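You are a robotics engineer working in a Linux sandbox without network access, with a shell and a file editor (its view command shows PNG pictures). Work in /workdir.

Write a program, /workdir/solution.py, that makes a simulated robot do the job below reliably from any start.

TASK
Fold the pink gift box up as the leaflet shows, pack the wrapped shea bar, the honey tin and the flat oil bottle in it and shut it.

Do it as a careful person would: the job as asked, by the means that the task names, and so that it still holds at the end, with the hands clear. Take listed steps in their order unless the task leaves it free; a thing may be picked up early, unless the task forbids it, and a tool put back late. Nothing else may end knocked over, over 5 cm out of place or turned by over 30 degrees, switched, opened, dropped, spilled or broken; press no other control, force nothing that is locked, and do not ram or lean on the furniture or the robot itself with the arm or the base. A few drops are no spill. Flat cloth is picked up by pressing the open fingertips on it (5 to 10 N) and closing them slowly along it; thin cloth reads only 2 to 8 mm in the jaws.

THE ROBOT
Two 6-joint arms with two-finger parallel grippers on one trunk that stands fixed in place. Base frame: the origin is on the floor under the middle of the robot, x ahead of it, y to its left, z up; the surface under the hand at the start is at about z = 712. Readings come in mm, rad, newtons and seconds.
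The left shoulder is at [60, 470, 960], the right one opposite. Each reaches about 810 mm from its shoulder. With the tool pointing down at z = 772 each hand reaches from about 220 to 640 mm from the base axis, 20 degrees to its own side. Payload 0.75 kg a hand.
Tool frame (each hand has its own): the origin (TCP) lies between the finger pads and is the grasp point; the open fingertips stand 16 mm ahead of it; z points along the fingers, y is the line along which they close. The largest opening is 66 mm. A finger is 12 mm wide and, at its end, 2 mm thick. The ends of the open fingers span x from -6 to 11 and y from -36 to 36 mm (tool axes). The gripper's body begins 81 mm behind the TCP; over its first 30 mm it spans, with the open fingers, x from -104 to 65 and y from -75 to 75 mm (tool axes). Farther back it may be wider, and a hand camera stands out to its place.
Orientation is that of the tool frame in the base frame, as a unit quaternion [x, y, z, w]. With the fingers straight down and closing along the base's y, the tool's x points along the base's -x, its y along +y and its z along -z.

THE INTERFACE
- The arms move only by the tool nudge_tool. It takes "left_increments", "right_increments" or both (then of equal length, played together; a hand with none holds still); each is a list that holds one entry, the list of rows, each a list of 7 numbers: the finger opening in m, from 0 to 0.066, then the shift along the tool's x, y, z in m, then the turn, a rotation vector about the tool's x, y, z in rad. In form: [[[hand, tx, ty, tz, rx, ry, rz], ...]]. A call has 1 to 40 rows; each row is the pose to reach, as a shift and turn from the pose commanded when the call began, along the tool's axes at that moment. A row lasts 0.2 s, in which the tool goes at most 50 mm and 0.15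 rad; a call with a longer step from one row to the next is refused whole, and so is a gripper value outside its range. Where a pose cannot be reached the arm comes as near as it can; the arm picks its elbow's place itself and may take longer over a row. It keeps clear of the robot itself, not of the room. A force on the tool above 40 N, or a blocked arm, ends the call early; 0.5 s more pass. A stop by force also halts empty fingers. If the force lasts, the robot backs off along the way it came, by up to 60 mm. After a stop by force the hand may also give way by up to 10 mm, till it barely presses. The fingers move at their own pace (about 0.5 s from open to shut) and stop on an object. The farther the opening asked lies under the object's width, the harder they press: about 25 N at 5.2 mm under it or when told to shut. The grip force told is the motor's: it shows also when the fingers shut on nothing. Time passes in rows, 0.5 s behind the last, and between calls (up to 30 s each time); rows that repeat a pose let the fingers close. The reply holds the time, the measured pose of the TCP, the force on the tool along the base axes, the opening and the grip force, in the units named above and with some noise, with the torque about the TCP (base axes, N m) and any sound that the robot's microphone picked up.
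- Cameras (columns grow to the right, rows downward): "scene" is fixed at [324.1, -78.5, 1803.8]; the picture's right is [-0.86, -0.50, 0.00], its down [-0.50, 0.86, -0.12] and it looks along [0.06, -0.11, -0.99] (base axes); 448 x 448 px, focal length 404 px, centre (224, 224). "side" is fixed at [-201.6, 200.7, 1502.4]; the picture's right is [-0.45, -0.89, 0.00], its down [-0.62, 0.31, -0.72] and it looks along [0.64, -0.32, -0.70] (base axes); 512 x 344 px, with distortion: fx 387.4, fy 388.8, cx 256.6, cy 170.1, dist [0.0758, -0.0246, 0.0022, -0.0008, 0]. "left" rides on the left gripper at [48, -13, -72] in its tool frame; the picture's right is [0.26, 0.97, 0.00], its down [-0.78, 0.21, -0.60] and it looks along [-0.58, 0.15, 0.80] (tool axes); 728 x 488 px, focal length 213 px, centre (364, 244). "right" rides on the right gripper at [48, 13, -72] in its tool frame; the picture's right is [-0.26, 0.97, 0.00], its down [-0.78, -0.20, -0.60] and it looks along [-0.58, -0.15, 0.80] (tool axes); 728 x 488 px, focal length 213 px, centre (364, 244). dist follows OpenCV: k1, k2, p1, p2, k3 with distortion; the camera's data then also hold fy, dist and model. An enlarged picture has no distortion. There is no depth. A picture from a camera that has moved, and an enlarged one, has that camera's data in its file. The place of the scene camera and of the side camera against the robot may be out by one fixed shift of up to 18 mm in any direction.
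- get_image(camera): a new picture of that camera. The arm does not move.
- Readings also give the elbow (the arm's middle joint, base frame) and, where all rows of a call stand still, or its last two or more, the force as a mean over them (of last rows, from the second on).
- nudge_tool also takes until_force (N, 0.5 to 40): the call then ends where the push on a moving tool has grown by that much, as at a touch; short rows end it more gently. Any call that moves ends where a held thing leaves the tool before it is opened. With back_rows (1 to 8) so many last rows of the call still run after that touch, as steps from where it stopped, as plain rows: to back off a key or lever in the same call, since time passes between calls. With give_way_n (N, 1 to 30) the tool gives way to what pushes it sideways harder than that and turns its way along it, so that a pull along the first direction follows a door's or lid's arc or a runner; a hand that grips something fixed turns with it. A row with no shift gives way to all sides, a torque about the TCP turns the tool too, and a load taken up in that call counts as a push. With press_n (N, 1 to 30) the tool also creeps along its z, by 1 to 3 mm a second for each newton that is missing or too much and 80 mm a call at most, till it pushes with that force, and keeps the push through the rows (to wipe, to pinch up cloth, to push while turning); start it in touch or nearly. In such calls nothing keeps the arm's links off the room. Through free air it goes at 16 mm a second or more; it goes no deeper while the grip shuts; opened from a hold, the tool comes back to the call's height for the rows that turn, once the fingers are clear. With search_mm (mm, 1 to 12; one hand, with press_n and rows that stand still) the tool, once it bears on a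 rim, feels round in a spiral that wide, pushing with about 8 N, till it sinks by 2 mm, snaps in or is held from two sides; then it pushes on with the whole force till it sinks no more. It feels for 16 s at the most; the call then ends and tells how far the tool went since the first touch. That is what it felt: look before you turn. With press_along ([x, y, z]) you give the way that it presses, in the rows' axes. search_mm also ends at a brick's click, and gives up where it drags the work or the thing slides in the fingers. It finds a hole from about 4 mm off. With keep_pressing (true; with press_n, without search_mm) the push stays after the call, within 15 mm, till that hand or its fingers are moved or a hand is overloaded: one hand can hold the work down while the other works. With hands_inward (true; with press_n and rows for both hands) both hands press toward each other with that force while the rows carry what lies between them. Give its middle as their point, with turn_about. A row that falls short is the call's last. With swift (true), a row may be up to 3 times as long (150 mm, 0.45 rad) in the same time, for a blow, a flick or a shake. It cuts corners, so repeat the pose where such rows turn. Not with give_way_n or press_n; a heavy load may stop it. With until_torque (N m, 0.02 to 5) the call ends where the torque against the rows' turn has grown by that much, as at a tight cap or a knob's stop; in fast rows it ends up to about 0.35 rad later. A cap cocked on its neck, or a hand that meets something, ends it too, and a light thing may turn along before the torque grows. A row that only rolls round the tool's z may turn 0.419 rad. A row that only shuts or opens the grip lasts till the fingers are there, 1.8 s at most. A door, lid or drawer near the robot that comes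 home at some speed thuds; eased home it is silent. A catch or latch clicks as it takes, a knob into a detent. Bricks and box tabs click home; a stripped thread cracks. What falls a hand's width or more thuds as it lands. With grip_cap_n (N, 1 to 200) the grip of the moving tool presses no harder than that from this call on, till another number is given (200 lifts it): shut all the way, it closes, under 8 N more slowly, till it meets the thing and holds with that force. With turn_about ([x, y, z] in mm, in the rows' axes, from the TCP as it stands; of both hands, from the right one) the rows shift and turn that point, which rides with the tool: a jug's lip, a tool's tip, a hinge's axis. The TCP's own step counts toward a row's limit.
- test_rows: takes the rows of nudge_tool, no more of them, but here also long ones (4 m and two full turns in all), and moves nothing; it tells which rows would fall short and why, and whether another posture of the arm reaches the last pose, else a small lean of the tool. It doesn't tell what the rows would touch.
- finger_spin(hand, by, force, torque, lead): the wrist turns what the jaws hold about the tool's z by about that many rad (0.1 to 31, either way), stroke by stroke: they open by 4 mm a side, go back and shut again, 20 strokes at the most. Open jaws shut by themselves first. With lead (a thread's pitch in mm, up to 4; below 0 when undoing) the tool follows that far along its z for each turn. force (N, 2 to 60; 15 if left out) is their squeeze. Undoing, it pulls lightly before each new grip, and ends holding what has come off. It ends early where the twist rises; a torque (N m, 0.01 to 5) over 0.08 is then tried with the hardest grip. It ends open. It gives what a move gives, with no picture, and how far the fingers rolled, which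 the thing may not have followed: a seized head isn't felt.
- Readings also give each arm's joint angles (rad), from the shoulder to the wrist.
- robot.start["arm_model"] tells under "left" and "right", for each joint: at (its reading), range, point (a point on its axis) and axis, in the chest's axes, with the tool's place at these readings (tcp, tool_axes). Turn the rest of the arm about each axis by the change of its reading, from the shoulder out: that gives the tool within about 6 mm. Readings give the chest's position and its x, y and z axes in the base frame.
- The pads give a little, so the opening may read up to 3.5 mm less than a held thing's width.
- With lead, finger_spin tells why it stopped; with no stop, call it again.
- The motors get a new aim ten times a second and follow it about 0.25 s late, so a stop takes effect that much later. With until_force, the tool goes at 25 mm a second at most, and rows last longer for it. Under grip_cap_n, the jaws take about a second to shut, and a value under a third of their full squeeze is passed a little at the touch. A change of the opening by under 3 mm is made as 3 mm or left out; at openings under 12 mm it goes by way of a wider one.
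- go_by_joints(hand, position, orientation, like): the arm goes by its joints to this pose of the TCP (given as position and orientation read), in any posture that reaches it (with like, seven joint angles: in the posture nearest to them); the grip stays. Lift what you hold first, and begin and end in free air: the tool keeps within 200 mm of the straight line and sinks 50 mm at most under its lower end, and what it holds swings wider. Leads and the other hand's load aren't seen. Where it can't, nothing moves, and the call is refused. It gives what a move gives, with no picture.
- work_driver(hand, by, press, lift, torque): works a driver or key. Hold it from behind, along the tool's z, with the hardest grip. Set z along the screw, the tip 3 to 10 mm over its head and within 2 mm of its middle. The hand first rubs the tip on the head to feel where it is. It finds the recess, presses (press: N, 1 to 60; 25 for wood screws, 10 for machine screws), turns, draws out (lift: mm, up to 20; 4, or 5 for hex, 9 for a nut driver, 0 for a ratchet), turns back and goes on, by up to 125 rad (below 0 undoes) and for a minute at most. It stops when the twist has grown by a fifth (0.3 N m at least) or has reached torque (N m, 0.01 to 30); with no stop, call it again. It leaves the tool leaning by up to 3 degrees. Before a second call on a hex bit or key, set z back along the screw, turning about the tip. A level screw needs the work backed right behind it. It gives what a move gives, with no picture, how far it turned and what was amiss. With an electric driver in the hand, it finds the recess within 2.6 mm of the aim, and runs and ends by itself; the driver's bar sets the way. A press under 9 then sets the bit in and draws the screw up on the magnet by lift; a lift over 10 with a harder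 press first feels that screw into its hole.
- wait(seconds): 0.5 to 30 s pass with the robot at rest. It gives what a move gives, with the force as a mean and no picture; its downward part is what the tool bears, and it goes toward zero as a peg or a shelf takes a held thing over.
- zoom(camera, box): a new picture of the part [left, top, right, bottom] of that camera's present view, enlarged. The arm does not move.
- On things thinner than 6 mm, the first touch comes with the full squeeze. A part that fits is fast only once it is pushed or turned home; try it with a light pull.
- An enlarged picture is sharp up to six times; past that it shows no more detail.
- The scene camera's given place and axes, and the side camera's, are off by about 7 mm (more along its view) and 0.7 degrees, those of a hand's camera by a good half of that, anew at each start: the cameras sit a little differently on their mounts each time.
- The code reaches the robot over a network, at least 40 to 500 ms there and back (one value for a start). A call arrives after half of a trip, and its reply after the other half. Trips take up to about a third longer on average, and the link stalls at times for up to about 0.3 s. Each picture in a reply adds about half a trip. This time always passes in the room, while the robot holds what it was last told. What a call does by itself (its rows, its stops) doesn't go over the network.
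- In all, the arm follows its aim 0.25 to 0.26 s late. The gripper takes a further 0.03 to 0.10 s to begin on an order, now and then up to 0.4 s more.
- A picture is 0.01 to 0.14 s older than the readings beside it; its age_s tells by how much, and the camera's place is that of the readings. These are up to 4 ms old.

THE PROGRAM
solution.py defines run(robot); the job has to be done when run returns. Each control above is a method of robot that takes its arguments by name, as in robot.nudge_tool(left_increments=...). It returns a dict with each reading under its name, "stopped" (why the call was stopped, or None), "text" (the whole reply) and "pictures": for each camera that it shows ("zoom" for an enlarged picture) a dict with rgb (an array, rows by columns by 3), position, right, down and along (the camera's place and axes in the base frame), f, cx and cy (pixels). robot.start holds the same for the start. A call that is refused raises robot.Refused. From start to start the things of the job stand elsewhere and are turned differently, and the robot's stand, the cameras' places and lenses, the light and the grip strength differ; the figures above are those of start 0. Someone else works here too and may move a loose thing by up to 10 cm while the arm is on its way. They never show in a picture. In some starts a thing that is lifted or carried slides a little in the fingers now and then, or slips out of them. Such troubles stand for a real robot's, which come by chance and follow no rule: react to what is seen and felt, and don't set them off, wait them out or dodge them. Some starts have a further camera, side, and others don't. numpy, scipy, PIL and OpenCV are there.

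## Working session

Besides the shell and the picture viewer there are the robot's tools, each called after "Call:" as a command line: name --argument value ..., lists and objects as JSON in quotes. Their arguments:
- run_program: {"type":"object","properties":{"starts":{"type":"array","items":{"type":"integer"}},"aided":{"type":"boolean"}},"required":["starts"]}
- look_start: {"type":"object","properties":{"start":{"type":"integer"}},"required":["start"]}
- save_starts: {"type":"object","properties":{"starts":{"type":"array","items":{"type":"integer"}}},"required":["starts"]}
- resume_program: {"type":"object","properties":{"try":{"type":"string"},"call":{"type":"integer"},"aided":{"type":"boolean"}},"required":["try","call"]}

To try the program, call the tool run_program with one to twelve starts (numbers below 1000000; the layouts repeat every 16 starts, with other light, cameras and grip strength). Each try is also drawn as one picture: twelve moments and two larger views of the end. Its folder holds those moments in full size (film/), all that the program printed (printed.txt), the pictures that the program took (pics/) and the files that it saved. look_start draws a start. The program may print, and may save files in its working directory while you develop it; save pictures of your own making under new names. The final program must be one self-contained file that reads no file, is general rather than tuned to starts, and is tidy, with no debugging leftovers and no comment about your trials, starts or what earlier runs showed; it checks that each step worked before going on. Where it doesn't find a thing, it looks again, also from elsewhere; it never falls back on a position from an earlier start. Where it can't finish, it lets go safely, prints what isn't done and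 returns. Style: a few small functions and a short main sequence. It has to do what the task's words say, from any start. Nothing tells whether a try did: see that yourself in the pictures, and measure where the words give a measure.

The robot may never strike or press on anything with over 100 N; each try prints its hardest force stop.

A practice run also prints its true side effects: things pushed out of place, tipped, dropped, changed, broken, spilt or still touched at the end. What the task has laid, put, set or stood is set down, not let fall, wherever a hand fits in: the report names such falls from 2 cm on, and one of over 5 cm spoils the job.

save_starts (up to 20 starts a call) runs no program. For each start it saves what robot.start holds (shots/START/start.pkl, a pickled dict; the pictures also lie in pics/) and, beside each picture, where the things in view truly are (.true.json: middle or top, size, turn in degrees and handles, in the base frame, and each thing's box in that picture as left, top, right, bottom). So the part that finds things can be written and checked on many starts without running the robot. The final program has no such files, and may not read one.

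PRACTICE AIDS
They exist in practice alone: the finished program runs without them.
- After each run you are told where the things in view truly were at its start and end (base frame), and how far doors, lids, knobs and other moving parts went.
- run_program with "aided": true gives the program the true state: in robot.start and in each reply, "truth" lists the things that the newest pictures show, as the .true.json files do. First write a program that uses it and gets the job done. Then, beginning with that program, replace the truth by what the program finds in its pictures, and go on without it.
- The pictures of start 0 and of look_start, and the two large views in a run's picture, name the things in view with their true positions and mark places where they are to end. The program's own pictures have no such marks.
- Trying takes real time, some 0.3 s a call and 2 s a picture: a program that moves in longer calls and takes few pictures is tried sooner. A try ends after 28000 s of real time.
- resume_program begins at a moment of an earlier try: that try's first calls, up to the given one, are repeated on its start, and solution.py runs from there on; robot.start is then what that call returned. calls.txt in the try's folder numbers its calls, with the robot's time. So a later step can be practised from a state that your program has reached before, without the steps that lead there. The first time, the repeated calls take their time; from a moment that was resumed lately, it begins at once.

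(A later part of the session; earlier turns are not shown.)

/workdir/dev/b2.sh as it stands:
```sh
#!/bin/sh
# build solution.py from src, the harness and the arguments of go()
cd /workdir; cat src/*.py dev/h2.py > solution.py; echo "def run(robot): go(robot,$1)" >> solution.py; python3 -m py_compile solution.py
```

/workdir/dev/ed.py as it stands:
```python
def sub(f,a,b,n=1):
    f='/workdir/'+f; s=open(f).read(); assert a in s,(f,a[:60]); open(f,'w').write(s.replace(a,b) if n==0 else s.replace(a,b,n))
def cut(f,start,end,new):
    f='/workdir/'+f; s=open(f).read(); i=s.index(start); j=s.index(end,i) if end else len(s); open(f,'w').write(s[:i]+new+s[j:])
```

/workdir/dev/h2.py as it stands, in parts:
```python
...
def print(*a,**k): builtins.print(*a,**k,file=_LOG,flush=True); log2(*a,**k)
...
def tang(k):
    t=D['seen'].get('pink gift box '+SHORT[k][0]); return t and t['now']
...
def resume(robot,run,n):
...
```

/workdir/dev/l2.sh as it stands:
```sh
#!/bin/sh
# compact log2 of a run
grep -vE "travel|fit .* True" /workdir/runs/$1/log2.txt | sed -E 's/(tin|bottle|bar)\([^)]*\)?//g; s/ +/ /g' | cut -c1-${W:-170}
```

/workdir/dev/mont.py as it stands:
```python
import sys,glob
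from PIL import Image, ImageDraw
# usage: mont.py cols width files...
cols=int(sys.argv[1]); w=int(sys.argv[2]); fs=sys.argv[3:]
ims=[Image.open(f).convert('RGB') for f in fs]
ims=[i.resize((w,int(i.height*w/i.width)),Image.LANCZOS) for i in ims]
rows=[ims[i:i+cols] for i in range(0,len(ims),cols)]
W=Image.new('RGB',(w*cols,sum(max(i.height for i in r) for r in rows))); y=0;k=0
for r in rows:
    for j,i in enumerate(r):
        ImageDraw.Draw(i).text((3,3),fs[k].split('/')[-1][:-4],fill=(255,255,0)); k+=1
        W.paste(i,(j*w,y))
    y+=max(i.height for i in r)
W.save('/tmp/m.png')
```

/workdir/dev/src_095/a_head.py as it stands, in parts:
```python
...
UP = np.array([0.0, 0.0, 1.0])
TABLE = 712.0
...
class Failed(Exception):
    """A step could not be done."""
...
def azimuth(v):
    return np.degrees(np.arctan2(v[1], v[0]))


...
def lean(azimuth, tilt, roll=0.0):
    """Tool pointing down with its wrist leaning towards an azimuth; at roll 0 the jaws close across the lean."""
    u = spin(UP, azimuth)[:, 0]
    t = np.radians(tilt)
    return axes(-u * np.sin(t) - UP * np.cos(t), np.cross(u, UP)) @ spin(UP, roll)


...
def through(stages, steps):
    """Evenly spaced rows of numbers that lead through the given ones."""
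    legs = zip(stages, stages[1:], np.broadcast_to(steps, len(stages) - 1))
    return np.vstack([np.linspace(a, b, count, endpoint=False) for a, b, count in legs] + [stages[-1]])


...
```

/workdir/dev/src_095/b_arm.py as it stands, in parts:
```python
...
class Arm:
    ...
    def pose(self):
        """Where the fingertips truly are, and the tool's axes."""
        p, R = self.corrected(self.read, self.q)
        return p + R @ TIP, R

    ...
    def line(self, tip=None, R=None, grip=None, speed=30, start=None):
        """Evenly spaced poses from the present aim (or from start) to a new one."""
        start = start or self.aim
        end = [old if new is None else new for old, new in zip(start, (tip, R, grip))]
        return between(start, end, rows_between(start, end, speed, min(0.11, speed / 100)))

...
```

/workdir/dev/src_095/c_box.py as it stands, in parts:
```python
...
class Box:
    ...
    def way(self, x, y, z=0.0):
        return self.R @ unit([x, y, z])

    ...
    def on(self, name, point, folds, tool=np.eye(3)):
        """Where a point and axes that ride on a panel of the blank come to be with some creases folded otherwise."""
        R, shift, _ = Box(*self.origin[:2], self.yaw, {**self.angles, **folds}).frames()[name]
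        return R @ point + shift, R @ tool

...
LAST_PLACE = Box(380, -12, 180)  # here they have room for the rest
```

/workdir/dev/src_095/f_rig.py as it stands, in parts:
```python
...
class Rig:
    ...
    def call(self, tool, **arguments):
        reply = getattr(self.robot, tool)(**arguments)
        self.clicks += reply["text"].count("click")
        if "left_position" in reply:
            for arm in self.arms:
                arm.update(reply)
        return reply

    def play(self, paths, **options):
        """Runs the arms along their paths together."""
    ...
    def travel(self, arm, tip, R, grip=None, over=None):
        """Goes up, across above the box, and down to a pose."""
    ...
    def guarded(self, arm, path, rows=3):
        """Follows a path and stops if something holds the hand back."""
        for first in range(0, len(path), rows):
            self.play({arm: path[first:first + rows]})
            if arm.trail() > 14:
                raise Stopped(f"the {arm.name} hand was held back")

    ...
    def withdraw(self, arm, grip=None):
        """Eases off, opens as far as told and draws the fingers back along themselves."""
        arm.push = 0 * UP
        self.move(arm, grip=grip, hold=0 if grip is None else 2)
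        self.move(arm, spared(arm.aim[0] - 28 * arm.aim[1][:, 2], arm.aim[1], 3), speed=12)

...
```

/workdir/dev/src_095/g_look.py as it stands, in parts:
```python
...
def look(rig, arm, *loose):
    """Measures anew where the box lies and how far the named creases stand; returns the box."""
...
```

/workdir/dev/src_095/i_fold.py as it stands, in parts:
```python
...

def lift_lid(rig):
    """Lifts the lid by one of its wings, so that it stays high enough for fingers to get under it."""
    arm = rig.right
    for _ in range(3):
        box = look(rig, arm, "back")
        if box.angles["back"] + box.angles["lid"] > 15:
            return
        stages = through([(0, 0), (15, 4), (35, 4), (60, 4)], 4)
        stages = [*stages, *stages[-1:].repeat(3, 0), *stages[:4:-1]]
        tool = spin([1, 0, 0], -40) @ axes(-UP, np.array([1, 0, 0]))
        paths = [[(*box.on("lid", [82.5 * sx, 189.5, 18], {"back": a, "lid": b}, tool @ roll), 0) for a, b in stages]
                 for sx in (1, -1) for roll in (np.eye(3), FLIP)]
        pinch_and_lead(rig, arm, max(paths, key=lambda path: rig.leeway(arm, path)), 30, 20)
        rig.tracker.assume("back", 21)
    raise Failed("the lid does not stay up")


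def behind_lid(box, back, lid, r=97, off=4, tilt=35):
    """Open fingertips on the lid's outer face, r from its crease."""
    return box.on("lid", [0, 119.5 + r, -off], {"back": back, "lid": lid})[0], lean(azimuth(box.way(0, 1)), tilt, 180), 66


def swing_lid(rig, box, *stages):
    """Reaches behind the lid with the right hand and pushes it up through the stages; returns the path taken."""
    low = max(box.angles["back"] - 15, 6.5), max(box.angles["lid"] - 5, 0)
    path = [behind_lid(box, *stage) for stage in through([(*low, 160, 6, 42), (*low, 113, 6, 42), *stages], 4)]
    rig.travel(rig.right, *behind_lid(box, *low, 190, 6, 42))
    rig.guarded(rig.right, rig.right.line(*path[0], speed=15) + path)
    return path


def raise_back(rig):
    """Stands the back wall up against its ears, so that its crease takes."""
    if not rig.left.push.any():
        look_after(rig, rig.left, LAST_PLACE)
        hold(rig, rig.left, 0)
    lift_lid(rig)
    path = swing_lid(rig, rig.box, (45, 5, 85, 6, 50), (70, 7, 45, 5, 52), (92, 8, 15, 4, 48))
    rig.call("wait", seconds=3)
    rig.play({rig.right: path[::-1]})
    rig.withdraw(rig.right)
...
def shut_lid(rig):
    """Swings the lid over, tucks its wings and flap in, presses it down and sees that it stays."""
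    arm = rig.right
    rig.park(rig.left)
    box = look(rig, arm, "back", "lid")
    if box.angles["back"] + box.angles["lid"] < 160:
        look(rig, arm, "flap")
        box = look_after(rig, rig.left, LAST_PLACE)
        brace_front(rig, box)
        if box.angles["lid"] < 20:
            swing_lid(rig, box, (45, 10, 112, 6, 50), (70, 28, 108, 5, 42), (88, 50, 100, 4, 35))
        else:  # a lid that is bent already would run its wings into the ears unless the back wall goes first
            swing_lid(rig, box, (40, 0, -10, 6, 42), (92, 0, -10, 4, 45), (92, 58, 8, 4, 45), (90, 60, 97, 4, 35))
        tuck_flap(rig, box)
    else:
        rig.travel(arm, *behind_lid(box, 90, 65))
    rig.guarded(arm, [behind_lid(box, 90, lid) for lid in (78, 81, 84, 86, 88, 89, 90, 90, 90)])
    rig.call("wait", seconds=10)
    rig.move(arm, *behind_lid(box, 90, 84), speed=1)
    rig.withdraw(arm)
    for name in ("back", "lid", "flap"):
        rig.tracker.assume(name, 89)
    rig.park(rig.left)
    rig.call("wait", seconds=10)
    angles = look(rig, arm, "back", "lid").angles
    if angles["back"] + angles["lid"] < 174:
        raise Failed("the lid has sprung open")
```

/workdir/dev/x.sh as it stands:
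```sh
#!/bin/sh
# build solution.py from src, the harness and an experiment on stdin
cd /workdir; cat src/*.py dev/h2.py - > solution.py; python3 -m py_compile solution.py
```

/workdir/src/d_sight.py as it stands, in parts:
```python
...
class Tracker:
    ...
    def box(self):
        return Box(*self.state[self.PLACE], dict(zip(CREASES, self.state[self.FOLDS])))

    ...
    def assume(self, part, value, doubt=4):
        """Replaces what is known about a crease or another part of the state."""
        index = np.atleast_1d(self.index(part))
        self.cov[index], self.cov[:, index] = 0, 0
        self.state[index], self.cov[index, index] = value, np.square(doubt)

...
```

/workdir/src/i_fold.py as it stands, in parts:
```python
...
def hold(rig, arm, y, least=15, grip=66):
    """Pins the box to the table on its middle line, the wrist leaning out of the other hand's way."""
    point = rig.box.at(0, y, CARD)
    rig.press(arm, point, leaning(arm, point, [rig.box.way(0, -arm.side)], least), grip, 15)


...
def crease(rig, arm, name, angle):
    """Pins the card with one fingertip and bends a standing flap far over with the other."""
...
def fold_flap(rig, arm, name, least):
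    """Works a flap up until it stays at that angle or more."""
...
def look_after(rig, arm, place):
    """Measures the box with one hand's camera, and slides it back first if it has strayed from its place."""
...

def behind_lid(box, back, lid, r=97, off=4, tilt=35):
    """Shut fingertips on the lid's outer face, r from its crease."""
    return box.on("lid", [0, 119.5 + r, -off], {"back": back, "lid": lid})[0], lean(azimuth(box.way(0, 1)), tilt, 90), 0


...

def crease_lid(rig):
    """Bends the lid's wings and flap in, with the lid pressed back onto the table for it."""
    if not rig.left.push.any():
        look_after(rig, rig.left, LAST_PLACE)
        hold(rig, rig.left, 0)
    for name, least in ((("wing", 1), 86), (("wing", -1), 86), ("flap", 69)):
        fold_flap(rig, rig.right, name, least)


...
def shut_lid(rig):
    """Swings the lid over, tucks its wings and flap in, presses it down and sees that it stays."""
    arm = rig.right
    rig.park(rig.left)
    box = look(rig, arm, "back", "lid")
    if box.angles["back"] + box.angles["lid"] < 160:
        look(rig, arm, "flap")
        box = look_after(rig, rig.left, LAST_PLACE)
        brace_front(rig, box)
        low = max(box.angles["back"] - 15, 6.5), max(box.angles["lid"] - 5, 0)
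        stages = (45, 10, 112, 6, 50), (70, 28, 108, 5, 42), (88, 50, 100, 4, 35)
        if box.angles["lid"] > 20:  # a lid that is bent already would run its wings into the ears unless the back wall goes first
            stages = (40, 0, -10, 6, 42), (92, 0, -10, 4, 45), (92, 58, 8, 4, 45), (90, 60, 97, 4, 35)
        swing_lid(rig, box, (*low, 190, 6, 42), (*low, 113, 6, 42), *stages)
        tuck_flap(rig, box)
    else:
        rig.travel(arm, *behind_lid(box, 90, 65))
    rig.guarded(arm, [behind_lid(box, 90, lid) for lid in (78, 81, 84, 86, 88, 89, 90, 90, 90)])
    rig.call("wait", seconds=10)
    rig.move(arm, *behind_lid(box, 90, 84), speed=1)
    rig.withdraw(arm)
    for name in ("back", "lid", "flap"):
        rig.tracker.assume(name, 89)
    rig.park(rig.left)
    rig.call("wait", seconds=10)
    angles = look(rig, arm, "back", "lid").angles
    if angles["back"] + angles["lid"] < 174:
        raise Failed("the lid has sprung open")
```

Call:
resume_program --try "090_start115" --call 509 --aided true

```text
start 115: the program ran to its end; ended at 1529 s after 64 calls; force stops 0; side effects: none; picture: runs/096_start115/film.png
truly, at the start (base frame, mm): pink gift box middle [354.0, -92.0, 713.0], turned 180.0 degrees; wrapped shea bar middle [573.0, 36.0, 722.0], turned 21.0 degrees; pink gift box inside top [354.0, -93.0, 715.0], turned 180.0 degrees; honey tin middle [335.0, 146.0, 722.0], turned -177.0 degrees; flat oil bottle middle [488.0, 104.0, 721.0], turned 157.0 degrees; blue dish middle [346.0, 270.0, 719.0], turned 0.0 degrees; white bowl middle [406.0, 400.0, 744.0], turned 0.0 degrees; pink gift box back wall middle [354.0, -187.0, 713.0], turned to -0.0 degrees (shut 90.0, open 0.0); pink gift box right side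 middle [243.0, -91.0, 713.0], turned to 0.0 degrees (shut 90.0, open 0.0); pink gift box right back ear middle [243.0, -186.0, 713.0], turned to 0.0 degrees (shut 90.0, open 0.0); pink gift box inner wall middle [355.0, 59.0, 713.0], turned to 0.0 degrees (shut 90.0, open 0.0); beeswax candle middle [246.0, 385.0, 732.0], turned 0.0 degrees; pink gift box front wall middle [355.0, 4.0, 713.0], turned to -0.0 degrees (shut 90.0, open 0.0); pink gift box left side middle [465.0, -92.0, 713.0], turned to 0.0 degrees (shut 90.0, open 0.0); pink gift box left back ear middle [464.0, -187.0, 713.0], turned to 0.0 degrees (shut 90.0, open 0.0); pink gift box lid middle [353.0, -278.0, 713.0], turned to -0.0 degrees (shut 90.0, open 0.0)
truly, at the end (base frame, mm): pink gift box middle [257.0, -47.0, 713.0], turned -166.0 degrees; wrapped shea bar middle [573.0, 36.0, 722.0], turned 21.0 degrees; pink gift box inside top [258.0, -49.0, 715.0], turned -166.0 degrees; honey tin middle [493.0, 186.0, 722.0], turned -101.0 degrees; flat oil bottle middle [574.0, 228.0, 721.0], turned -144.0 degrees; pink gift box lid flap middle [317.0, -285.0, 804.0], turned to 23.1 degrees (shut 90.0, open 0.0); beeswax candle middle [246.0, 385.0, 732.0], turned 0.0 degrees; red candle cup middle [246.0, 465.0, 727.0], turned 0.0 degrees; white bowl middle [406.0, 400.0, 744.0], turned 0.0 degrees; pink gift box right lid wing middle [204.0, -246.0, 756.0], turned to -1.3 degrees (shut 90.0, open 0.0); blue dish middle [346.0, 270.0, 719.0], turned 0.0 degrees; pink gift box lid middle [301.0, -219.0, 755.0], turned to 22.1 degrees (shut 90.0, open 0.0); copper spoon middle [246.0, 608.0, 720.0], turned 90.0 degrees; warmer base middle [396.0, 590.0, 722.0], turned -90.0 degrees; pink gift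 box left lid wing middle [398.0, -197.0, 756.0], turned to 0.2 degrees (shut 90.0, open 0.0); leaflet middle [483.0, -609.0, 845.0], turned -171.0 degrees
truly, parts that move: pink gift box back wall turns from 90 (shut) to 0 (open) degrees: -0 at the start, -0.7 to 32.7 on the way, 8.5 at the end; pink gift box right side turns from 90 (shut) to 0 (open) degrees: 0 at the start, 0 to 146.7 on the way, 89.1 at the end; pink gift box right back ear turns from 90 (shut) to 0 (open) degrees: 0 at the start, -27.9 to 134.9 on the way, 82.2 at the end; pink gift box inner wall turns from 90 (shut) to 0 (open) degrees: 0 at the start, 0 to 127.7 on the way, 90.9 at the end; pink gift box front wall turns from 90 (shut) to 0 (open) degrees: -0 at the start, -0.6 to 90.5 on the way, 89.4 at the end; pink gift box left side turns from 90 (shut) to 0 (open) degrees: 0 at the start, 0 to 141.8 on the way, 89.1 at the end; pink gift box left back ear turns from 90 (shut) to 0 (open) degrees: 0 at the start, -15.5 to 136.2 on the way, 83.3 at the end; pink gift box lid turns from 90 (shut) to 0 (open) degrees: -0 at the start, -0.3 to 62.2 on the way, 22.1 at the end
```

```bash
cd /workdir; cat runs/096_start115/log.txt | cut -c1-200; W=190 dev/l2.sh 096_start115 | sed -n 12,60p
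```

```text
===== 6 raise_back call 509 1358s real 1134s (378 -10 714 y-179 t0) LS=89 RS=89 LFE=90 RFE=90 LBE=84 RBE=82 FW=89 WT=88 IW=91
509 1361s look left (384 -10 y181) err [ 6.7 -0.5] -0.2
511 1371s hold left 0 
515 1387s look right FLAP (385 -10 y181) err [7.2 0. ] -0.4 FLAP=-1/0
520 1415s stroke right FLAP 0 
531 1430s look right FLAP (385 -11 y181) err [ 7.1 -1.4] -0.4 FLAP=21/22
536 swing_lid           RAISED Stopped('the right hand was held back') (381 -3 713 y-177 t0) LS=89 RS=89 LFE=90 RFE=90 LBE=83 RBE=82 FW=89 WT=88 IW=91 BW=5 LID=56 FLAP=23
Trouble raising the back wall the right hand was held back
   fit 558 False
   fit 558 False
   fit 560 False
   fit 560 False
   fit 564 False
   fit 564 False
   fit 566 False
   fit 566 False
556 look left RAISED Failed("the box's edges are not to be made out") (257 -47 713 y-166 t0) LS=89 RS=89 LFE=90 RFE=90 LBE=83 RBE=82 FW=89 WT=88 IW=91 BW=8 LID=22 FLAP=23 RW=-1
Trouble raising the back wall the box's edges are not to be made out
GAVE UP
===== end call 573 1529s real 1283s (257 -47 713 y-166 t0) LS=89 RS=89 LFE=90 RFE=90 LBE=83 RBE=82 FW=89 WT=88 IW=91 BW=8 LID=22 FLAP=23 RW=-1
527 R 1407s pin/stroke [ 0.6 263.7 2.6] e [0.6 1.4 0.4] F [ 1 0 26] w 65.6 0N 
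528 R 1410s stroke/fold_flap [ 0.4 257. 18. ] e [ 0.4 2.7 -1.3] F [-7 -8 28] w 55.4 8N FLAP=51
529 R 1412s release/stroke [ -1.2 251.4 22.9] e [-1.2 -1.8 2.1] F [ 0 0 -2] w 55.4 0N FLAP=22
530 R 1414s release/stroke [ -1.1 257.6 27.1] e [-1.1 -0.3 0.6] F [ 2 3 -2] w 65.9 0N 
531 R 1415s release/stroke [ -0.9 244.5 68.9] e [-0.9 -1.3 1.6] F [ 0 -1 -2] w 65.9 0N 
520 1415s stroke right FLAP 0 
531 1430s look right FLAP (385 -11 y181) err [ 7.1 -1.4] -0.4 FLAP=21/22
538 R 1442s guarded/swing_lid [ -0.4 307.9 8.1] e [-0.4 -0.1 -0.4] F [-3 0 2] w 0.2 0N 
539 R 1443s guarded/swing_lid [ -1. 298.8 2.4] e [-1. 1.6 -1.1] F [-2 -1 4] w 0.0 0N 
540 R 1444s guarded/swing_lid [ -1.9 290.1 1.9] e [-1.9 5.6 -1.6] F [-2 -6 5] w 0.0 0N FLAP=21
541 R 1446s guarded/swing_lid [ -2.2 284.6 26.5] e [-2.2 3.2 -0.6] F [ 2 -2 -3] w 0.0 0N BW=2 FLAP=31
542 R 1447s guarded/swing_lid [ -2.1 273.9 53.4] e [-2.1 4.8 -0.3] F [ 2 -3 -2] w 0.0 0N BW=5 FLAP=40
543 R 1449s guarded/swing_lid [ -3.7 251.8 76.8] e [-3.7 5.8 -0.9] F [-2 -5 -1] w 0.0 0N LID=13 FLAP=43
544 R 1450s guarded/swing_lid [ -3.6 218.5 93.7] e [-3.6 5.9 0.8] F [-2 -6 2] w 0.0 0N LID=44 FLAP=23
545 R 1452s guarded/swing_lid [-14.7 191.1 108.2] e [-14.7 14.8 10.9] F [-11 -21 26] w 0.0 26N (381 -3 713 y-177 t0) LBE=83 LID=56
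536 swing_lid RAISED Stopped('the right hand was held back') (381 -3 713 y-177 t0) LS=89 RS=89 LFE=90 RFE=90 LBE=83 RBE=82 FW=89 WT=88 IW=91 BW=5 LID=56 FLAP=23
Trouble raising the back wall the right hand was held back
546 R 1454s let_go/attempt [-13.8 183.1 109.8] e [ 0.9 -8. -1.3] F [ -2 -10 13] w 14.7 3N LID=62
547 R 1456s let_go/attempt [ -3.6 188.4 120.7] e [ 10.5 -14.3 -20. ] F [ 6 4 -9] w 65.4 0N (378 -5 713 y-180 t0) RBE=84 BW=33 LID=33
548 L 1458s let_go/attempt [ 2.9 -3.9 5.2] e [ 2. -0.4 -2.5] F [ 2 -3 13] w 65.9 0N (376 -5 714 y180 t0)
549 L 1460s let_go/attempt [ 15. -21.4 10.3] e [ 14.1 -14.2 -32. ] F [ 3 -4 -1] w 65.9 0N (372 1 719 y-180 t4) LBE=84 RBE=83 LID=40
 fit 558 False
 fit 558 False
 fit 560 False
 fit 560 False
 fit 564 False
 fit 564 False
 fit 566 False
 fit 566 False
556 look left RAISED Failed("the box's edges are not to be made out") (257 -47 713 y-166 t0) LS=89 RS=89 LFE=90 RFE=90 LBE=83 RBE=82 FW=89 WT=88 IW=91 BW=8 LID=22 FLAP=23 RW=-1
Trouble raising the back wall the box's edges are not to be made out
567 L 1516s let_go/attempt [ 49.9 53.2 206.7] e [ 0.3 -0.6 -4.7] F [0 0 0] w 14.1 0N 
568 L 1519s let_go/attempt [ 49.3 47.5 236.3] e [ 0.8 -1.4 -9.4] F [ 0 0 -2] w 65.9 0N 
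569 R 1520s let_go/attempt [ 81.7 345. 288. ] e [-0.2 0.3 -0.6] F [ 0 0 -2] w 65.9 0N 
570 R 1522s let_go/attempt [ 81.9 345.1 324.6] e [0.2 0.5 0.9] F [ 0 0 -1] w 65.9 0N 
GAVE UP
===== end call 573 1529s real 1283s (257 -47 713 y-166 t0) LS=89 RS=89 LFE=90 RFE=90 LBE=83 RBE=82 FW=89 WT=88 IW=91 BW=8 LID=22 FLAP=23 RW=-1
```

View /workdir/runs/096_start115/film.png

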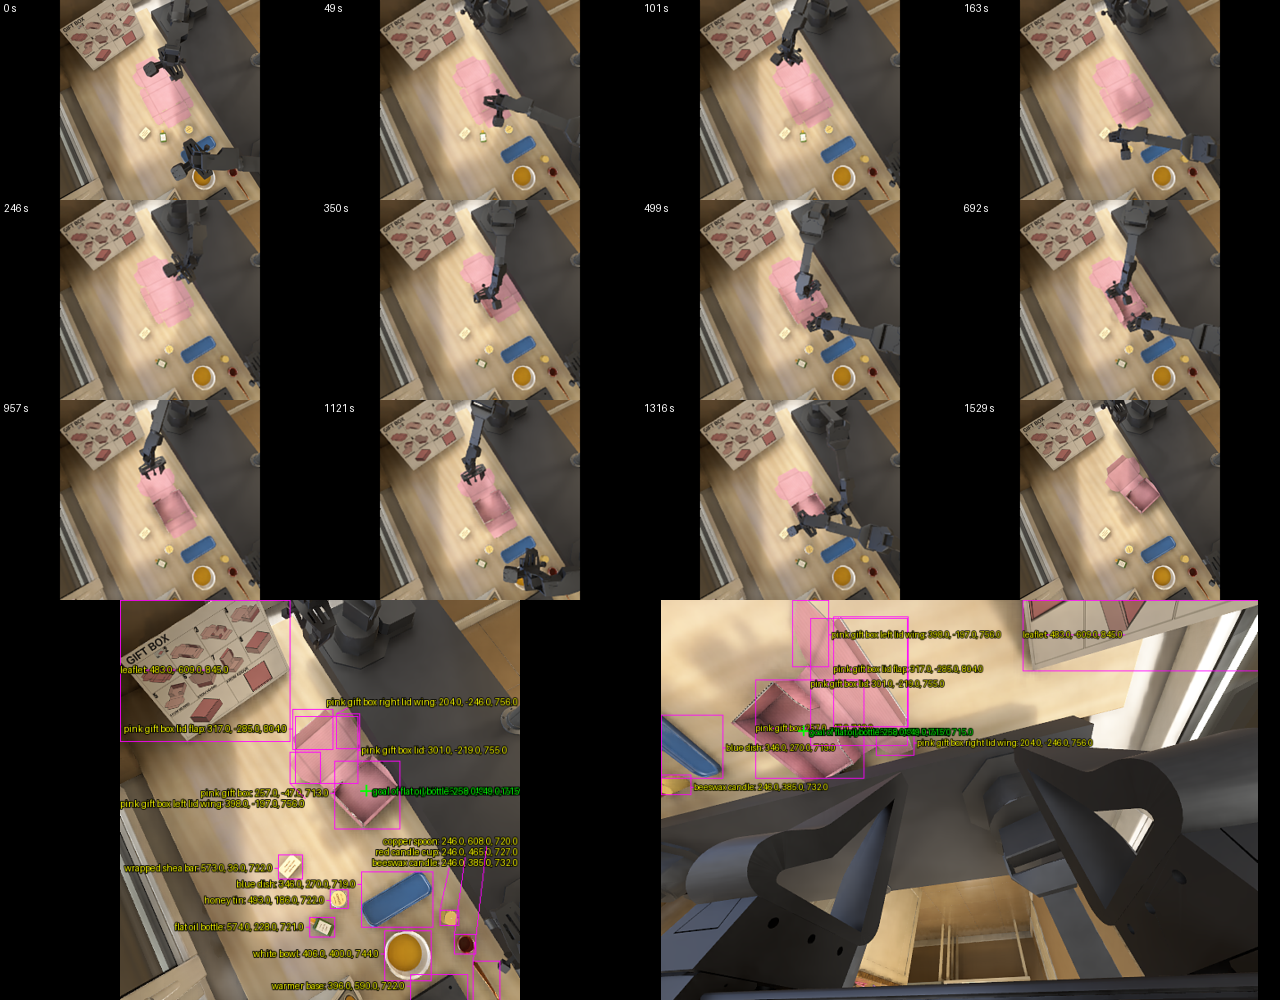

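```bash
cd /workdir; dev/x.sh <<'E'
def run(robot):
    g=resume(robot,'090_start115',509); arm=g.right
    look_after(g, g.left, LAST_PLACE); hold(g, g.left, 0); fold_flap(g, arm, "flap", 14); box=g.box
    stages=[(0, 0, 195, -12, 42), (0, 0, 182, -2, 42), (0, 0, 165, -2, 42), (6, 4, 163, 0, 42),(16, 7, 150, 3, 45), (30, 7, 120, 6, 48)]
    path=[behind_lid(box,*s) for s in through(stages,4)]
    g.travel(arm,*path[0])
    for k in range(1,len(path)-1,2):
        g.play({arm:path[k:k+2]})
        if k>=7:
            g.call('get_image',camera='right')
            print(k,(arm.pose()[0]-box.origin)@box.R,[tang(n) for n in('back','lid','flap')])
E
```

```text
(no output)
```

Call:
resume_program --try "090_start115" --call 509 --aided true

```text
start 115: the program ran to its end; ended at 1457 s after 45 calls; force stops 0; side effects: kit box is still touched; kit box lid is still touched; picture: runs/097_start115/film.png
truly, at the start (base frame, mm): pink gift box middle [354.0, -92.0, 713.0], turned 180.0 degrees; wrapped shea bar middle [573.0, 36.0, 722.0], turned 21.0 degrees; pink gift box inside top [354.0, -93.0, 715.0], turned 180.0 degrees; honey tin middle [335.0, 146.0, 722.0], turned -177.0 degrees; flat oil bottle middle [488.0, 104.0, 721.0], turned 157.0 degrees; blue dish middle [346.0, 270.0, 719.0], turned 0.0 degrees; white bowl middle [406.0, 400.0, 744.0], turned 0.0 degrees; pink gift box back wall middle [354.0, -187.0, 713.0], turned to -0.0 degrees (shut 90.0, open 0.0); pink gift box right side middle [243.0, -91.0, 713.0], turned to 0.0 degrees (shut 90.0, open 0.0); pink gift box right back ear middle [243.0, -186.0, 713.0], turned to 0.0 degrees (shut 90.0, open 0.0); pink gift box inner wall middle [355.0, 59.0, 713.0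], turned to 0.0 degrees (shut 90.0, open 0.0); beeswax candle middle [246.0, 385.0, 732.0], turned 0.0 degrees; pink gift box front wall middle [355.0, 4.0, 713.0], turned to -0.0 degrees (shut 90.0, open 0.0); pink gift box left side middle [465.0, -92.0, 713.0], turned to 0.0 degrees (shut 90.0, open 0.0); pink gift box left back ear middle [464.0, -187.0, 713.0], turned to 0.0 degrees (shut 90.0, open 0.0); pink gift box lid middle [353.0, -278.0, 713.0], turned to -0.0 degrees (shut 90.0, open 0.0)
truly, at the end (base frame, mm): pink gift box middle [378.0, -10.0, 713.0], turned -179.0 degrees; wrapped shea bar middle [573.0, 36.0, 722.0], turned 21.0 degrees; pink gift box inside top [378.0, -12.0, 715.0], turned -179.0 degrees; honey tin middle [493.0, 186.0, 722.0], turned -101.0 degrees; flat oil bottle middle [574.0, 228.0, 721.0], turned -144.0 degrees; pink gift box lid flap middle [381.0, -230.0, 826.0], turned to 24.1 degrees (shut 90.0, open 0.0); pink gift box inner wall middle [377.0, 55.0, 738.0], turned to 90.9 degrees (shut 90.0, open 0.0); pink gift box front wall middle [377.0, 62.0, 738.0], turned to 89.4 degrees (shut 90.0, open 0.0); pink gift box wall top middle [377.0, 58.0, 762.0], turned to 88.3 degrees (shut 90.0, open 0.0); pink gift box lid middle [380.0, -177.0, 761.0], turned to 45.1 degrees (shut 90.0, open 0.0); pink gift box right front ear middle [319.0, 58.0, 738.0], turned to 89.6 degrees (shut 90.0, open 0.0); pink gift box left front ear middle [435.0, 59.0, 738.0], turned to 89.6 degrees (shut 90.0, open 0.0); pink gift box right side middle [291.0, -11.0, 738.0], turned to 89.1 degrees (shut 90.0, open 0.0); pink gift box left side middle [465.0, -9.0, 738.0], turned to 89.1 degrees (shut 90.0, open 0.0); pink gift box left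 back ear middle [439.0, -80.0, 738.0], turned to 83.5 degrees (shut 90.0, open 0.0); pink gift box right back ear middle [319.0, -83.0, 738.0], turned to 82.0 degrees (shut 90.0, open 0.0)
truly, parts that move: pink gift box back wall turns from 90 (shut) to 0 (open) degrees: -0 at the start, -0 to 13 on the way, 0.4 at the end; pink gift box right side turns from 90 (shut) to 0 (open) degrees: 0 at the start, 0 to 89.2 on the way, 89.1 at the end; pink gift box right back ear turns from 90 (shut) to 0 (open) degrees: 0 at the start, 0 to 82.1 on the way, 82 at the end; pink gift box inner wall turns from 90 (shut) to 0 (open) degrees: 0 at the start, 0 to 90.9 on the way, 90.9 at the end; pink gift box front wall turns from 90 (shut) to 0 (open) degrees: -0 at the start, -0 to 89.4 on the way, 89.4 at the end; pink gift box left side turns from 90 (shut) to 0 (open) degrees: 0 at the start, 0 to 89.2 on the way, 89.1 at the end; pink gift box left back ear turns from 90 (shut) to 0 (open) degrees: 0 at the start, 0 to 83.6 on the way, 83.5 at the end; pink gift box lid turns from 90 (shut) to 0 (open) degrees: -0 at the start, -0.1 to 45.1 on the way, 45.1 at the end
```

```bash
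cd /workdir; cat runs/097_start115/log.txt | cut -c1-200; python3 dev/mont.py 3 520 $(ls runs/097_start115/pics/*right.png | tail -6)
```

```text
509 1361s look left (384 -9 y181) err [6.6 0.3] -0.2
511 1371s hold left 0 
515 1387s look right FLAP (385 -11 y181) err [ 6.9 -0.8] -0.5 FLAP=-2/0
520 1415s stroke right FLAP 0 
531 1430s look right FLAP (385 -11 y180) err [ 7.3 -0.1] -0.5 FLAP=20/22
7 [ -1.7 291.1   2.1] [0.1, -0.1, 21.1]
9 [ -1.8 286.6  18.1] [0.8, 2.1, 32.1]
11 [ -2.1 283.7  33.3] [3.1, 4.7, 32.7]
13 [ -2.  274.1  53.1] [4.4, 7.9, 42.4]
15 [ -2.3 262.8  69.7] [7.2, 10.8, 48.4]
17 [ -3.2 238.8  83.7] [13.0, 19.4, 34.3]
19 [ -3.3 218.4  93.9] [0.4, 45.0, 24.1]
```

View /tmp/m.png

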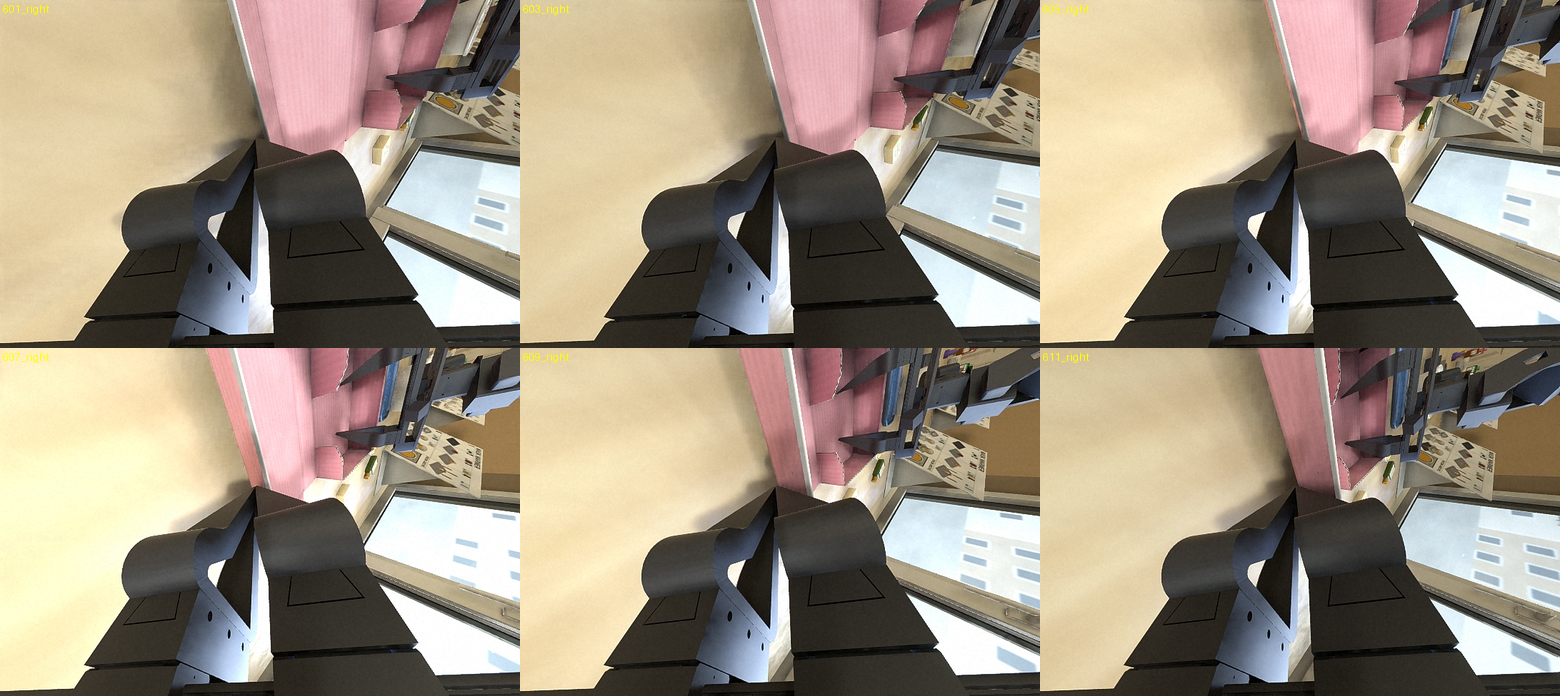

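```bash
cd /workdir; cat > /tmp/e.py <<'E'
import sys; sys.path.insert(0,'dev')
from ed import *
f='src/i_fold.py'
cut(f,'def behind_lid(','def crease_lid(','''def lift_lid(rig):
    """Tips the flap's edge off the table and lifts the lid by it, until it stays high enough for a hand to get under it."""
    arm = rig.right
    for _ in range(3):
        if look(rig, arm, "back", "lid").angles["back"] > 20:
            return
        fold_flap(rig, arm, "flap", 14)
        box, out = rig.box, rig.box.way(0, 1)
        rest = np.array([box.angles[name] for name in ("back", "lid", "flap")])
        stages = through([rest, rest + [0, 0, 18], rest + [15, 12, 18], (38, 24, rest[2] + 10), (72, 27, rest[2] + 5)], 5)
        edge = [box.on("flap", [0, 294.5, 0], {"back": a, "lid": b, "flap": c})[0] for a, b, c in stages]
        low = edge[0] - min(13, edge[0][2] - TABLE - 3) * UP
        tips = [low + far * out for far in (20, 10, 5, 0, -4)] + [point - 13 * UP for point in edge[3:]]
        path = [(tip, lean(azimuth(out), 42, 90), 0) for tip in tips]
        rig.travel(arm, path[0][0] + 10 * UP, *path[0][1:])
        rig.guarded(arm, path)
        rig.call("wait", seconds=2)
        rig.play({arm: path[:5:-1]})
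        rig.withdraw(arm)
        rig.tracker.assume("back", 28)
    raise Failed("the lid does not stay up")


def behind_lid(box, back, lid, r=97, off=4, tilt=35):
    """Open fingertips on the lid's outer face, r from its crease."""
    return box.on("lid", [0, 119.5 + r, -off], {"back": back, "lid": lid})[0], lean(azimuth(box.way(0, 1)), tilt, 180), 66


def swing_lid(rig, box, *stages):
    """Reaches behind the lid with the right hand and pushes it up through the stages; returns the path taken."""
    low = max(box.angles["back"] - 15, 6.5), max(box.angles["lid"] - 5, 0)
    path = [behind_lid(box, *stage) for stage in through([(*low, 160, 6, 42), (*low, 113, 6, 42), *stages], 4)]
    rig.travel(rig.right, *behind_lid(box, *low, 190, 6, 42))
    rig.guarded(rig.right, rig.right.line(*path[0], speed=15) + path)
    return path


def raise_back(rig):
    """Stands the back wall up against its ears, so that its crease takes."""
    look_after(rig, rig.left, LAST_PLACE)
    hold(rig, rig.left, 0)
    lift_lid(rig)
    path = swing_lid(rig, rig.box, (45, 5, 85, 6, 50), (70, 7, 45, 5, 52), (92, 8, 15, 4, 48))
    rig.call("wait", seconds=3)
    rig.play({rig.right: path[::-1]})
    rig.withdraw(rig.right)
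    rig.tracker.assume("back", 40)
    if look(rig, rig.right, "back", "lid").angles["back"] < 32:
        raise Failed("the back wall has not taken its crease")


''')
sub(f,'''        low = max(box.angles["back"] - 15, 6.5), max(box.angles["lid"] - 5, 0)
        stages = (45, 10, 112, 6, 50), (70, 28, 108, 5, 42), (88, 50, 100, 4, 35)
        if box.angles["lid"] > 20:  # a lid that is bent already would run its wings into the ears unless the back wall goes first
            stages = (40, 0, -10, 6, 42), (92, 0, -10, 4, 45), (92, 58, 8, 4, 45), (90, 60, 97, 4, 35)
        swing_lid(rig, box, (*low, 190, 6, 42), (*low, 113, 6, 42), *stages)
''','''        if box.angles["lid"] < 20:
            swing_lid(rig, box, (45, 10, 112, 6, 50), (70, 28, 108, 5, 42), (88, 50, 100, 4, 35))
        else:  # a lid that is bent already would run its wings into the ears unless the back wall goes first
            swing_lid(rig, box, (40, 0, -10, 6, 42), (92, 0, -10, 4, 45), (92, 58, 8, 4, 45), (90, 60, 97, 4, 35))
''')
E
python3 /tmp/e.py; dev/b2.sh "frm=('090_start115',509),step=6,until=9,tries=1"
```

```text
(no output)
```

Call:
resume_program --try "090_start115" --call 509 --aided true

```text
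start 115: the program ran to its end; ended at 1651 s after 102 calls; force stops 0; side effects: none; picture: runs/098_start115/film.png
truly, at the start (base frame, mm): pink gift box middle [354.0, -92.0, 713.0], turned 180.0 degrees; wrapped shea bar middle [573.0, 36.0, 722.0], turned 21.0 degrees; pink gift box inside top [354.0, -93.0, 715.0], turned 180.0 degrees; honey tin middle [335.0, 146.0, 722.0], turned -177.0 degrees; flat oil bottle middle [488.0, 104.0, 721.0], turned 157.0 degrees; blue dish middle [346.0, 270.0, 719.0], turned 0.0 degrees; white bowl middle [406.0, 400.0, 744.0], turned 0.0 degrees; pink gift box back wall middle [354.0, -187.0, 713.0], turned to -0.0 degrees (shut 90.0, open 0.0); pink gift box right side middle [243.0, -91.0, 713.0], turned to 0.0 degrees (shut 90.0, open 0.0); pink gift box right back ear middle [243.0, -186.0, 713.0], turned to 0.0 degrees (shut 90.0, open 0.0); pink gift box inner wall middle [355.0, 59.0, 713.0], turned to 0.0 degrees (shut 90.0, open 0.0); beeswax candle middle [246.0, 385.0, 732.0], turned 0.0 degrees; pink gift box front wall middle [355.0, 4.0, 713.0], turned to -0.0 degrees (shut 90.0, open 0.0); pink gift box left side middle [465.0, -92.0, 713.0], turned to 0.0 degrees (shut 90.0, open 0.0); pink gift box left back ear middle [464.0, -187.0, 713.0], turned to 0.0 degrees (shut 90.0, open 0.0); pink gift box lid middle [353.0, -278.0, 713.0], turned to -0.0 degrees (shut 90.0, open 0.0)
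truly, at the end (base frame, mm): pink gift box middle [367.0, 4.0, 713.0], turned -178.0 degrees; wrapped shea bar middle [573.0, 36.0, 722.0], turned 21.0 degrees; pink gift box inside top [367.0, 3.0, 715.0], turned -178.0 degrees; honey tin middle [493.0, 186.0, 722.0], turned -101.0 degrees; flat oil bottle middle [574.0, 228.0, 721.0], turned -144.0 degrees; beeswax candle middle [246.0, 385.0, 732.0], turned 0.0 degrees; red candle cup middle [246.0, 465.0, 727.0], turned 0.0 degrees; pink gift box lid flap middle [376.0, -251.0, 785.0], turned to 20.0 degrees (shut 90.0, open 0.0); white bowl middle [406.0, 400.0, 744.0], turned 0.0 degrees; blue dish middle [346.0, 270.0, 719.0], turned 0.0 degrees; pink gift box right lid wing middle [274.0, -182.0, 746.0], turned to 0.1 degrees (shut 90.0, open 0.0); pink gift box lid middle [373.0, -176.0, 745.0], turned to 17.8 degrees (shut 90.0, open 0.0); copper spoon middle [246.0, 608.0, 720.0], turned 90.0 degrees; warmer base middle [396.0, 590.0, 722.0], turned -90.0 degrees; leaflet middle [483.0, -609.0, 845.0], turned -171.0 degrees; pink gift box left lid wing middle [474.0, -175.0, 746.0], turned to 0.2 degrees (shut 90.0, open 0.0)
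truly, parts that move: pink gift box back wall turns from 90 (shut) to 0 (open) degrees: -0 at the start, -0 to 27.8 on the way, 5.6 at the end; pink gift box right side turns from 90 (shut) to 0 (open) degrees: 0 at the start, 0 to 89.2 on the way, 89.1 at the end; pink gift box right back ear turns from 90 (shut) to 0 (open) degrees: 0 at the start, 0 to 82.6 on the way, 82.4 at the end; pink gift box inner wall turns from 90 (shut) to 0 (open) degrees: 0 at the start, 0 to 91.2 on the way, 91.2 at the end; pink gift box front wall turns from 90 (shut) to 0 (open) degrees: -0 at the start, -0 to 89.4 on the way, 89.4 at the end; pink gift box left side turns from 90 (shut) to 0 (open) degrees: 0 at the start, 0 to 89.2 on the way, 89.1 at the end; pink gift box left back ear turns from 90 (shut) to 0 (open) degrees: 0 at the start, 0 to 83.6 on the way, 83.4 at the end; pink gift box lid turns from 90 (shut) to 0 (open) degrees: -0 at the start, -0.1 to 46 on the way, 17.8 at the end
```

```bash
cd /workdir; cat runs/098_start115/log.txt | cut -c1-200; W=190 dev/l2.sh 098_start115 | grep -E "lift_lid|look" | head -70
```

```text
===== 6 raise_back call 509 1358s real 0s (378 -10 714 y-179 t0) LS=89 RS=89 LFE=90 RFE=90 LBE=84 RBE=82 FW=89 WT=88 IW=91
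509 1361s look left (384 -9 y181) err [6.5 0.2] -0.2
511 1371s hold left 0 
515 1391s look right BW LID (385 -10 y181) err [ 7.9 -0.7] -0.3 BW=-1/0 LID=1/-0
520 1417s look right FLAP (385 -10 y180) err [ 7.5 -0.3] -0.5 FLAP=-2/0
526 1445s stroke right FLAP 0 
537 1461s look right FLAP (385 -10 y180) err [ 7.2 -0.8] -0.5 FLAP=20/21
555 1504s look right BW LID (384 -10 y181) err [ 7.8 -0.8] -0.5 BW=5/4 LID=7/8
559 1526s look right FLAP (384 -10 y180) err [ 7.7 -0.6] -0.6 FLAP=19/16
577 1568s look right BW LID (384 -10 y180) err [ 7.3 -0.5] -0.5 BW=3/4 LID=15/14
581 1586s look right FLAP (384 -10 y180) err [ 7.6 -0.6] -0.7 FLAP=21/19
Trouble raising the back wall the lid does not stay up
GAVE UP
===== end call 611 1650s real 268s (367 4 713 y-178 t0) LS=89 RS=89 LFE=90 RFE=90 LBE=83 RBE=82 FW=89 WT=88 IW=91 BW=6 LID=18 FLAP=20
509 1361s look left (384 -9 y181) err [6.5 0.2] -0.2
515 1391s look right BW LID (385 -10 y181) err [ 7.9 -0.7] -0.3 BW=-1/0 LID=1/-0
520 1417s look right FLAP (385 -10 y180) err [ 7.5 -0.3] -0.5 FLAP=-2/0
537 1461s look right FLAP (385 -10 y180) err [ 7.2 -0.8] -0.5 FLAP=20/21
544 R 1472s guarded/lift_lid [ -1.3 296.9 2.6] e [-1.3 -0.1 -0.4] F [-2 0 2] w 0.2 0N 
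545 R 1474s guarded/lift_lid [ -1.7 290.3 8.7] e [-1.7 1.6 -0.4] F [ 2 -1 -4] w 0.0 0N BW=1 LID=1
546 R 1475s guarded/lift_lid [ -2.1 285.1 30.3] e [-2.1 2.6 -1.2] F [ 2 -2 -2] w 0.0 0N BW=3 LID=4 FLAP=28
547 R 1476s guarded/lift_lid [ -1.9 267. 81.7] e [-1.9 3.3 -1.1] F [ 1 -2 -2] w 0.0 0N BW=12 LID=11 FLAP=30
548 R 1478s guarded/lift_lid [ -1.7 228.4 135.2] e [-1.7 2.1 -0.5] F [ 1 -1 -2] w 0.0 0N BW=22 LID=20 FLAP=33
549 R 1480s guarded/lift_lid [ -2. 172.1 176.9] e [-2. 1.7 -0.5] F [ 0 -2 -3] w 0.0 0N BW=28 LID=38 FLAP=30
550 R 1481s guarded/lift_lid [ 3.2 95.2 199.5] e [ 3.2 0.2 -1.3] F [-3 -2 0] w 0.2 0N RBE=83 BW=6 LID=15 FLAP=22
551 R 1482s guarded/lift_lid [ 3. 41.5 198.6] e [ 3. -0.7 -1.7] F [-2 -3 1] w 0.2 0N RBE=82
553 R 1489s lift_lid/raise_back [ -0.8 285.7 10.3] e [-0.8 -1.5 -1. ] F [-2 0 4] w 0.0 0N BW=0 LID=0 FLAP=9
554 R 1490s withdraw/lift_lid [ -0.8 285.8 10.2] e [-0.8 -1.4 -1.1] F [-2 0 4] w 0.0 0N 
555 R 1492s withdraw/lift_lid [ -1.8 305.4 32. ] e [-1.8 -0.6 -0.1] F [ 2 0 -3] w 0.2 0N BW=4 LID=8 FLAP=16
555 1504s look right BW LID (384 -10 y181) err [ 7.8 -0.8] -0.5 BW=5/4 LID=7/8
559 1526s look right FLAP (384 -10 y180) err [ 7.7 -0.6] -0.6 FLAP=19/16
566 R 1536s guarded/lift_lid [ -0.9 291.5 39.4] e [-0.9 0.5 -0.2] F [-2 -1 2] w 0.2 0N 
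567 R 1538s guarded/lift_lid [ -1.6 282.6 47.4] e [-1.6 1.2 1.3] F [ 2 1 -3] w 0.2 0N LID=10 FLAP=19
568 R 1539s guarded/lift_lid [ -2.2 273.9 67.3] e [-2.2 2.6 0.4] F [ 3 -1 -2] w 0.0 0N BW=5 LID=16 FLAP=24
569 R 1541s guarded/lift_lid [ -2. 245.1 113.4] e [-2. 1.4 -0.5] F [-1 -1 -2] w 0.0 0N BW=12 LID=26 FLAP=25
570 R 1542s guarded/lift_lid [ -1.1 211.4 149.5] e [-1.1 1.7 -0.8] F [ 0 -1 -3] w 0.0 0N BW=19 LID=33
571 R 1544s guarded/lift_lid [ -0.8 172.7 176.3] e [-0.8 2. -1.2] F [-1 -1 -2] w 0.0 0N BW=24 LID=43
572 R 1545s guarded/lift_lid [ 2.1 94.3 200.2] e [ 2.1 -1. -0.7] F [-2 -2 1] w 0.2 0N BW=4 LID=14 FLAP=22
573 R 1546s guarded/lift_lid [ 1.5 41.8 199.5] e [ 1.5 -0.6 -1. ] F [-2 -1 0] w 0.2 0N 
575 R 1554s lift_lid/raise_back [ -0.1 278.2 47.1] e [-0.1 -1.4 -0.8] F [-2 1 2] w 0.2 0N BW=2 LID=9 FLAP=19
576 R 1555s withdraw/lift_lid [ -0.3 278.4 47. ] e [-0.3 -1.2 -0.9] F [-2 1 1] w 0.2 0N 
577 R 1556s withdraw/lift_lid [ -0.5 298.2 68.4] e [-0.5 -0.1 -0.3] F [ 2 1 -3] w 0.2 0N BW=4 LID=14
577 1568s look right BW LID (384 -10 y180) err [ 7.3 -0.5] -0.5 BW=3/4 LID=15/14
581 1586s look right FLAP (384 -10 y180) err [ 7.6 -0.6] -0.7 FLAP=21/19
588 R 1596s guarded/lift_lid [ -0.6 285. 55.9] e [-0.6 0.4 -0.3] F [-2 0 2] w 0.2 0N 
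589 R 1597s guarded/lift_lid [ -2.8 274.5 62.9] e [-2.8 0.5 0.9] F [ 1 -1 -2] w 0.0 0N LID=16 FLAP=24
590 R 1599s guarded/lift_lid [ -2.6 264.6 80.4] e [-2.6 2.5 -1.1] F [ 0 -2 -1] w 0.0 0N LID=22 FLAP=25
591 R 1600s guarded/lift_lid [ -1.4 232. 125. ] e [-1.4 1.5 -0.2] F [ 0 -1 -3] w 0.2 0N BW=12 LID=31
592 R 1602s guarded/lift_lid [ -0.2 201.1 153.4] e [-0.2 1.3 -1.9] F [ 0 -1 -2] w 0.0 0N BW=18 LID=38
593 R 1603s guarded/lift_lid [ -0.7 170.3 175.7] e [-0.7 1.1 -1.7] F [ 0 -1 -2] w 0.0 0N BW=22 LID=46 FLAP=24
594 R 1605s guarded/lift_lid [ 0.7 93.1 200.3] e [ 0.7 -0.9 -0.1] F [-3 -3 1] w 0.2 0N BW=4 LID=15 FLAP=22
595 R 1606s guarded/lift_lid [ 1. 39.3 199. ] e [ 1. -1.9 -0.6] F [-2 -2 0] w 0.2 0N 
597 R 1613s lift_lid/raise_back [ -0.8 271.9 63.4] e [-0.8 -0.1 -0.2] F [1 0 2] w 0.2 0N BW=3 LID=13 FLAP=20
598 R 1614s withdraw/lift_lid [ -0.6 272. 63. ] e [-0.6 0. -0.6] F [0 0 2] w 0.2 0N 
599 R 1616s withdraw/lift_lid [ -1. 291.2 83.7] e [-1. 0.4 -0.7] F [ 2 0 -2] w 0.2 0N BW=4 LID=15
```

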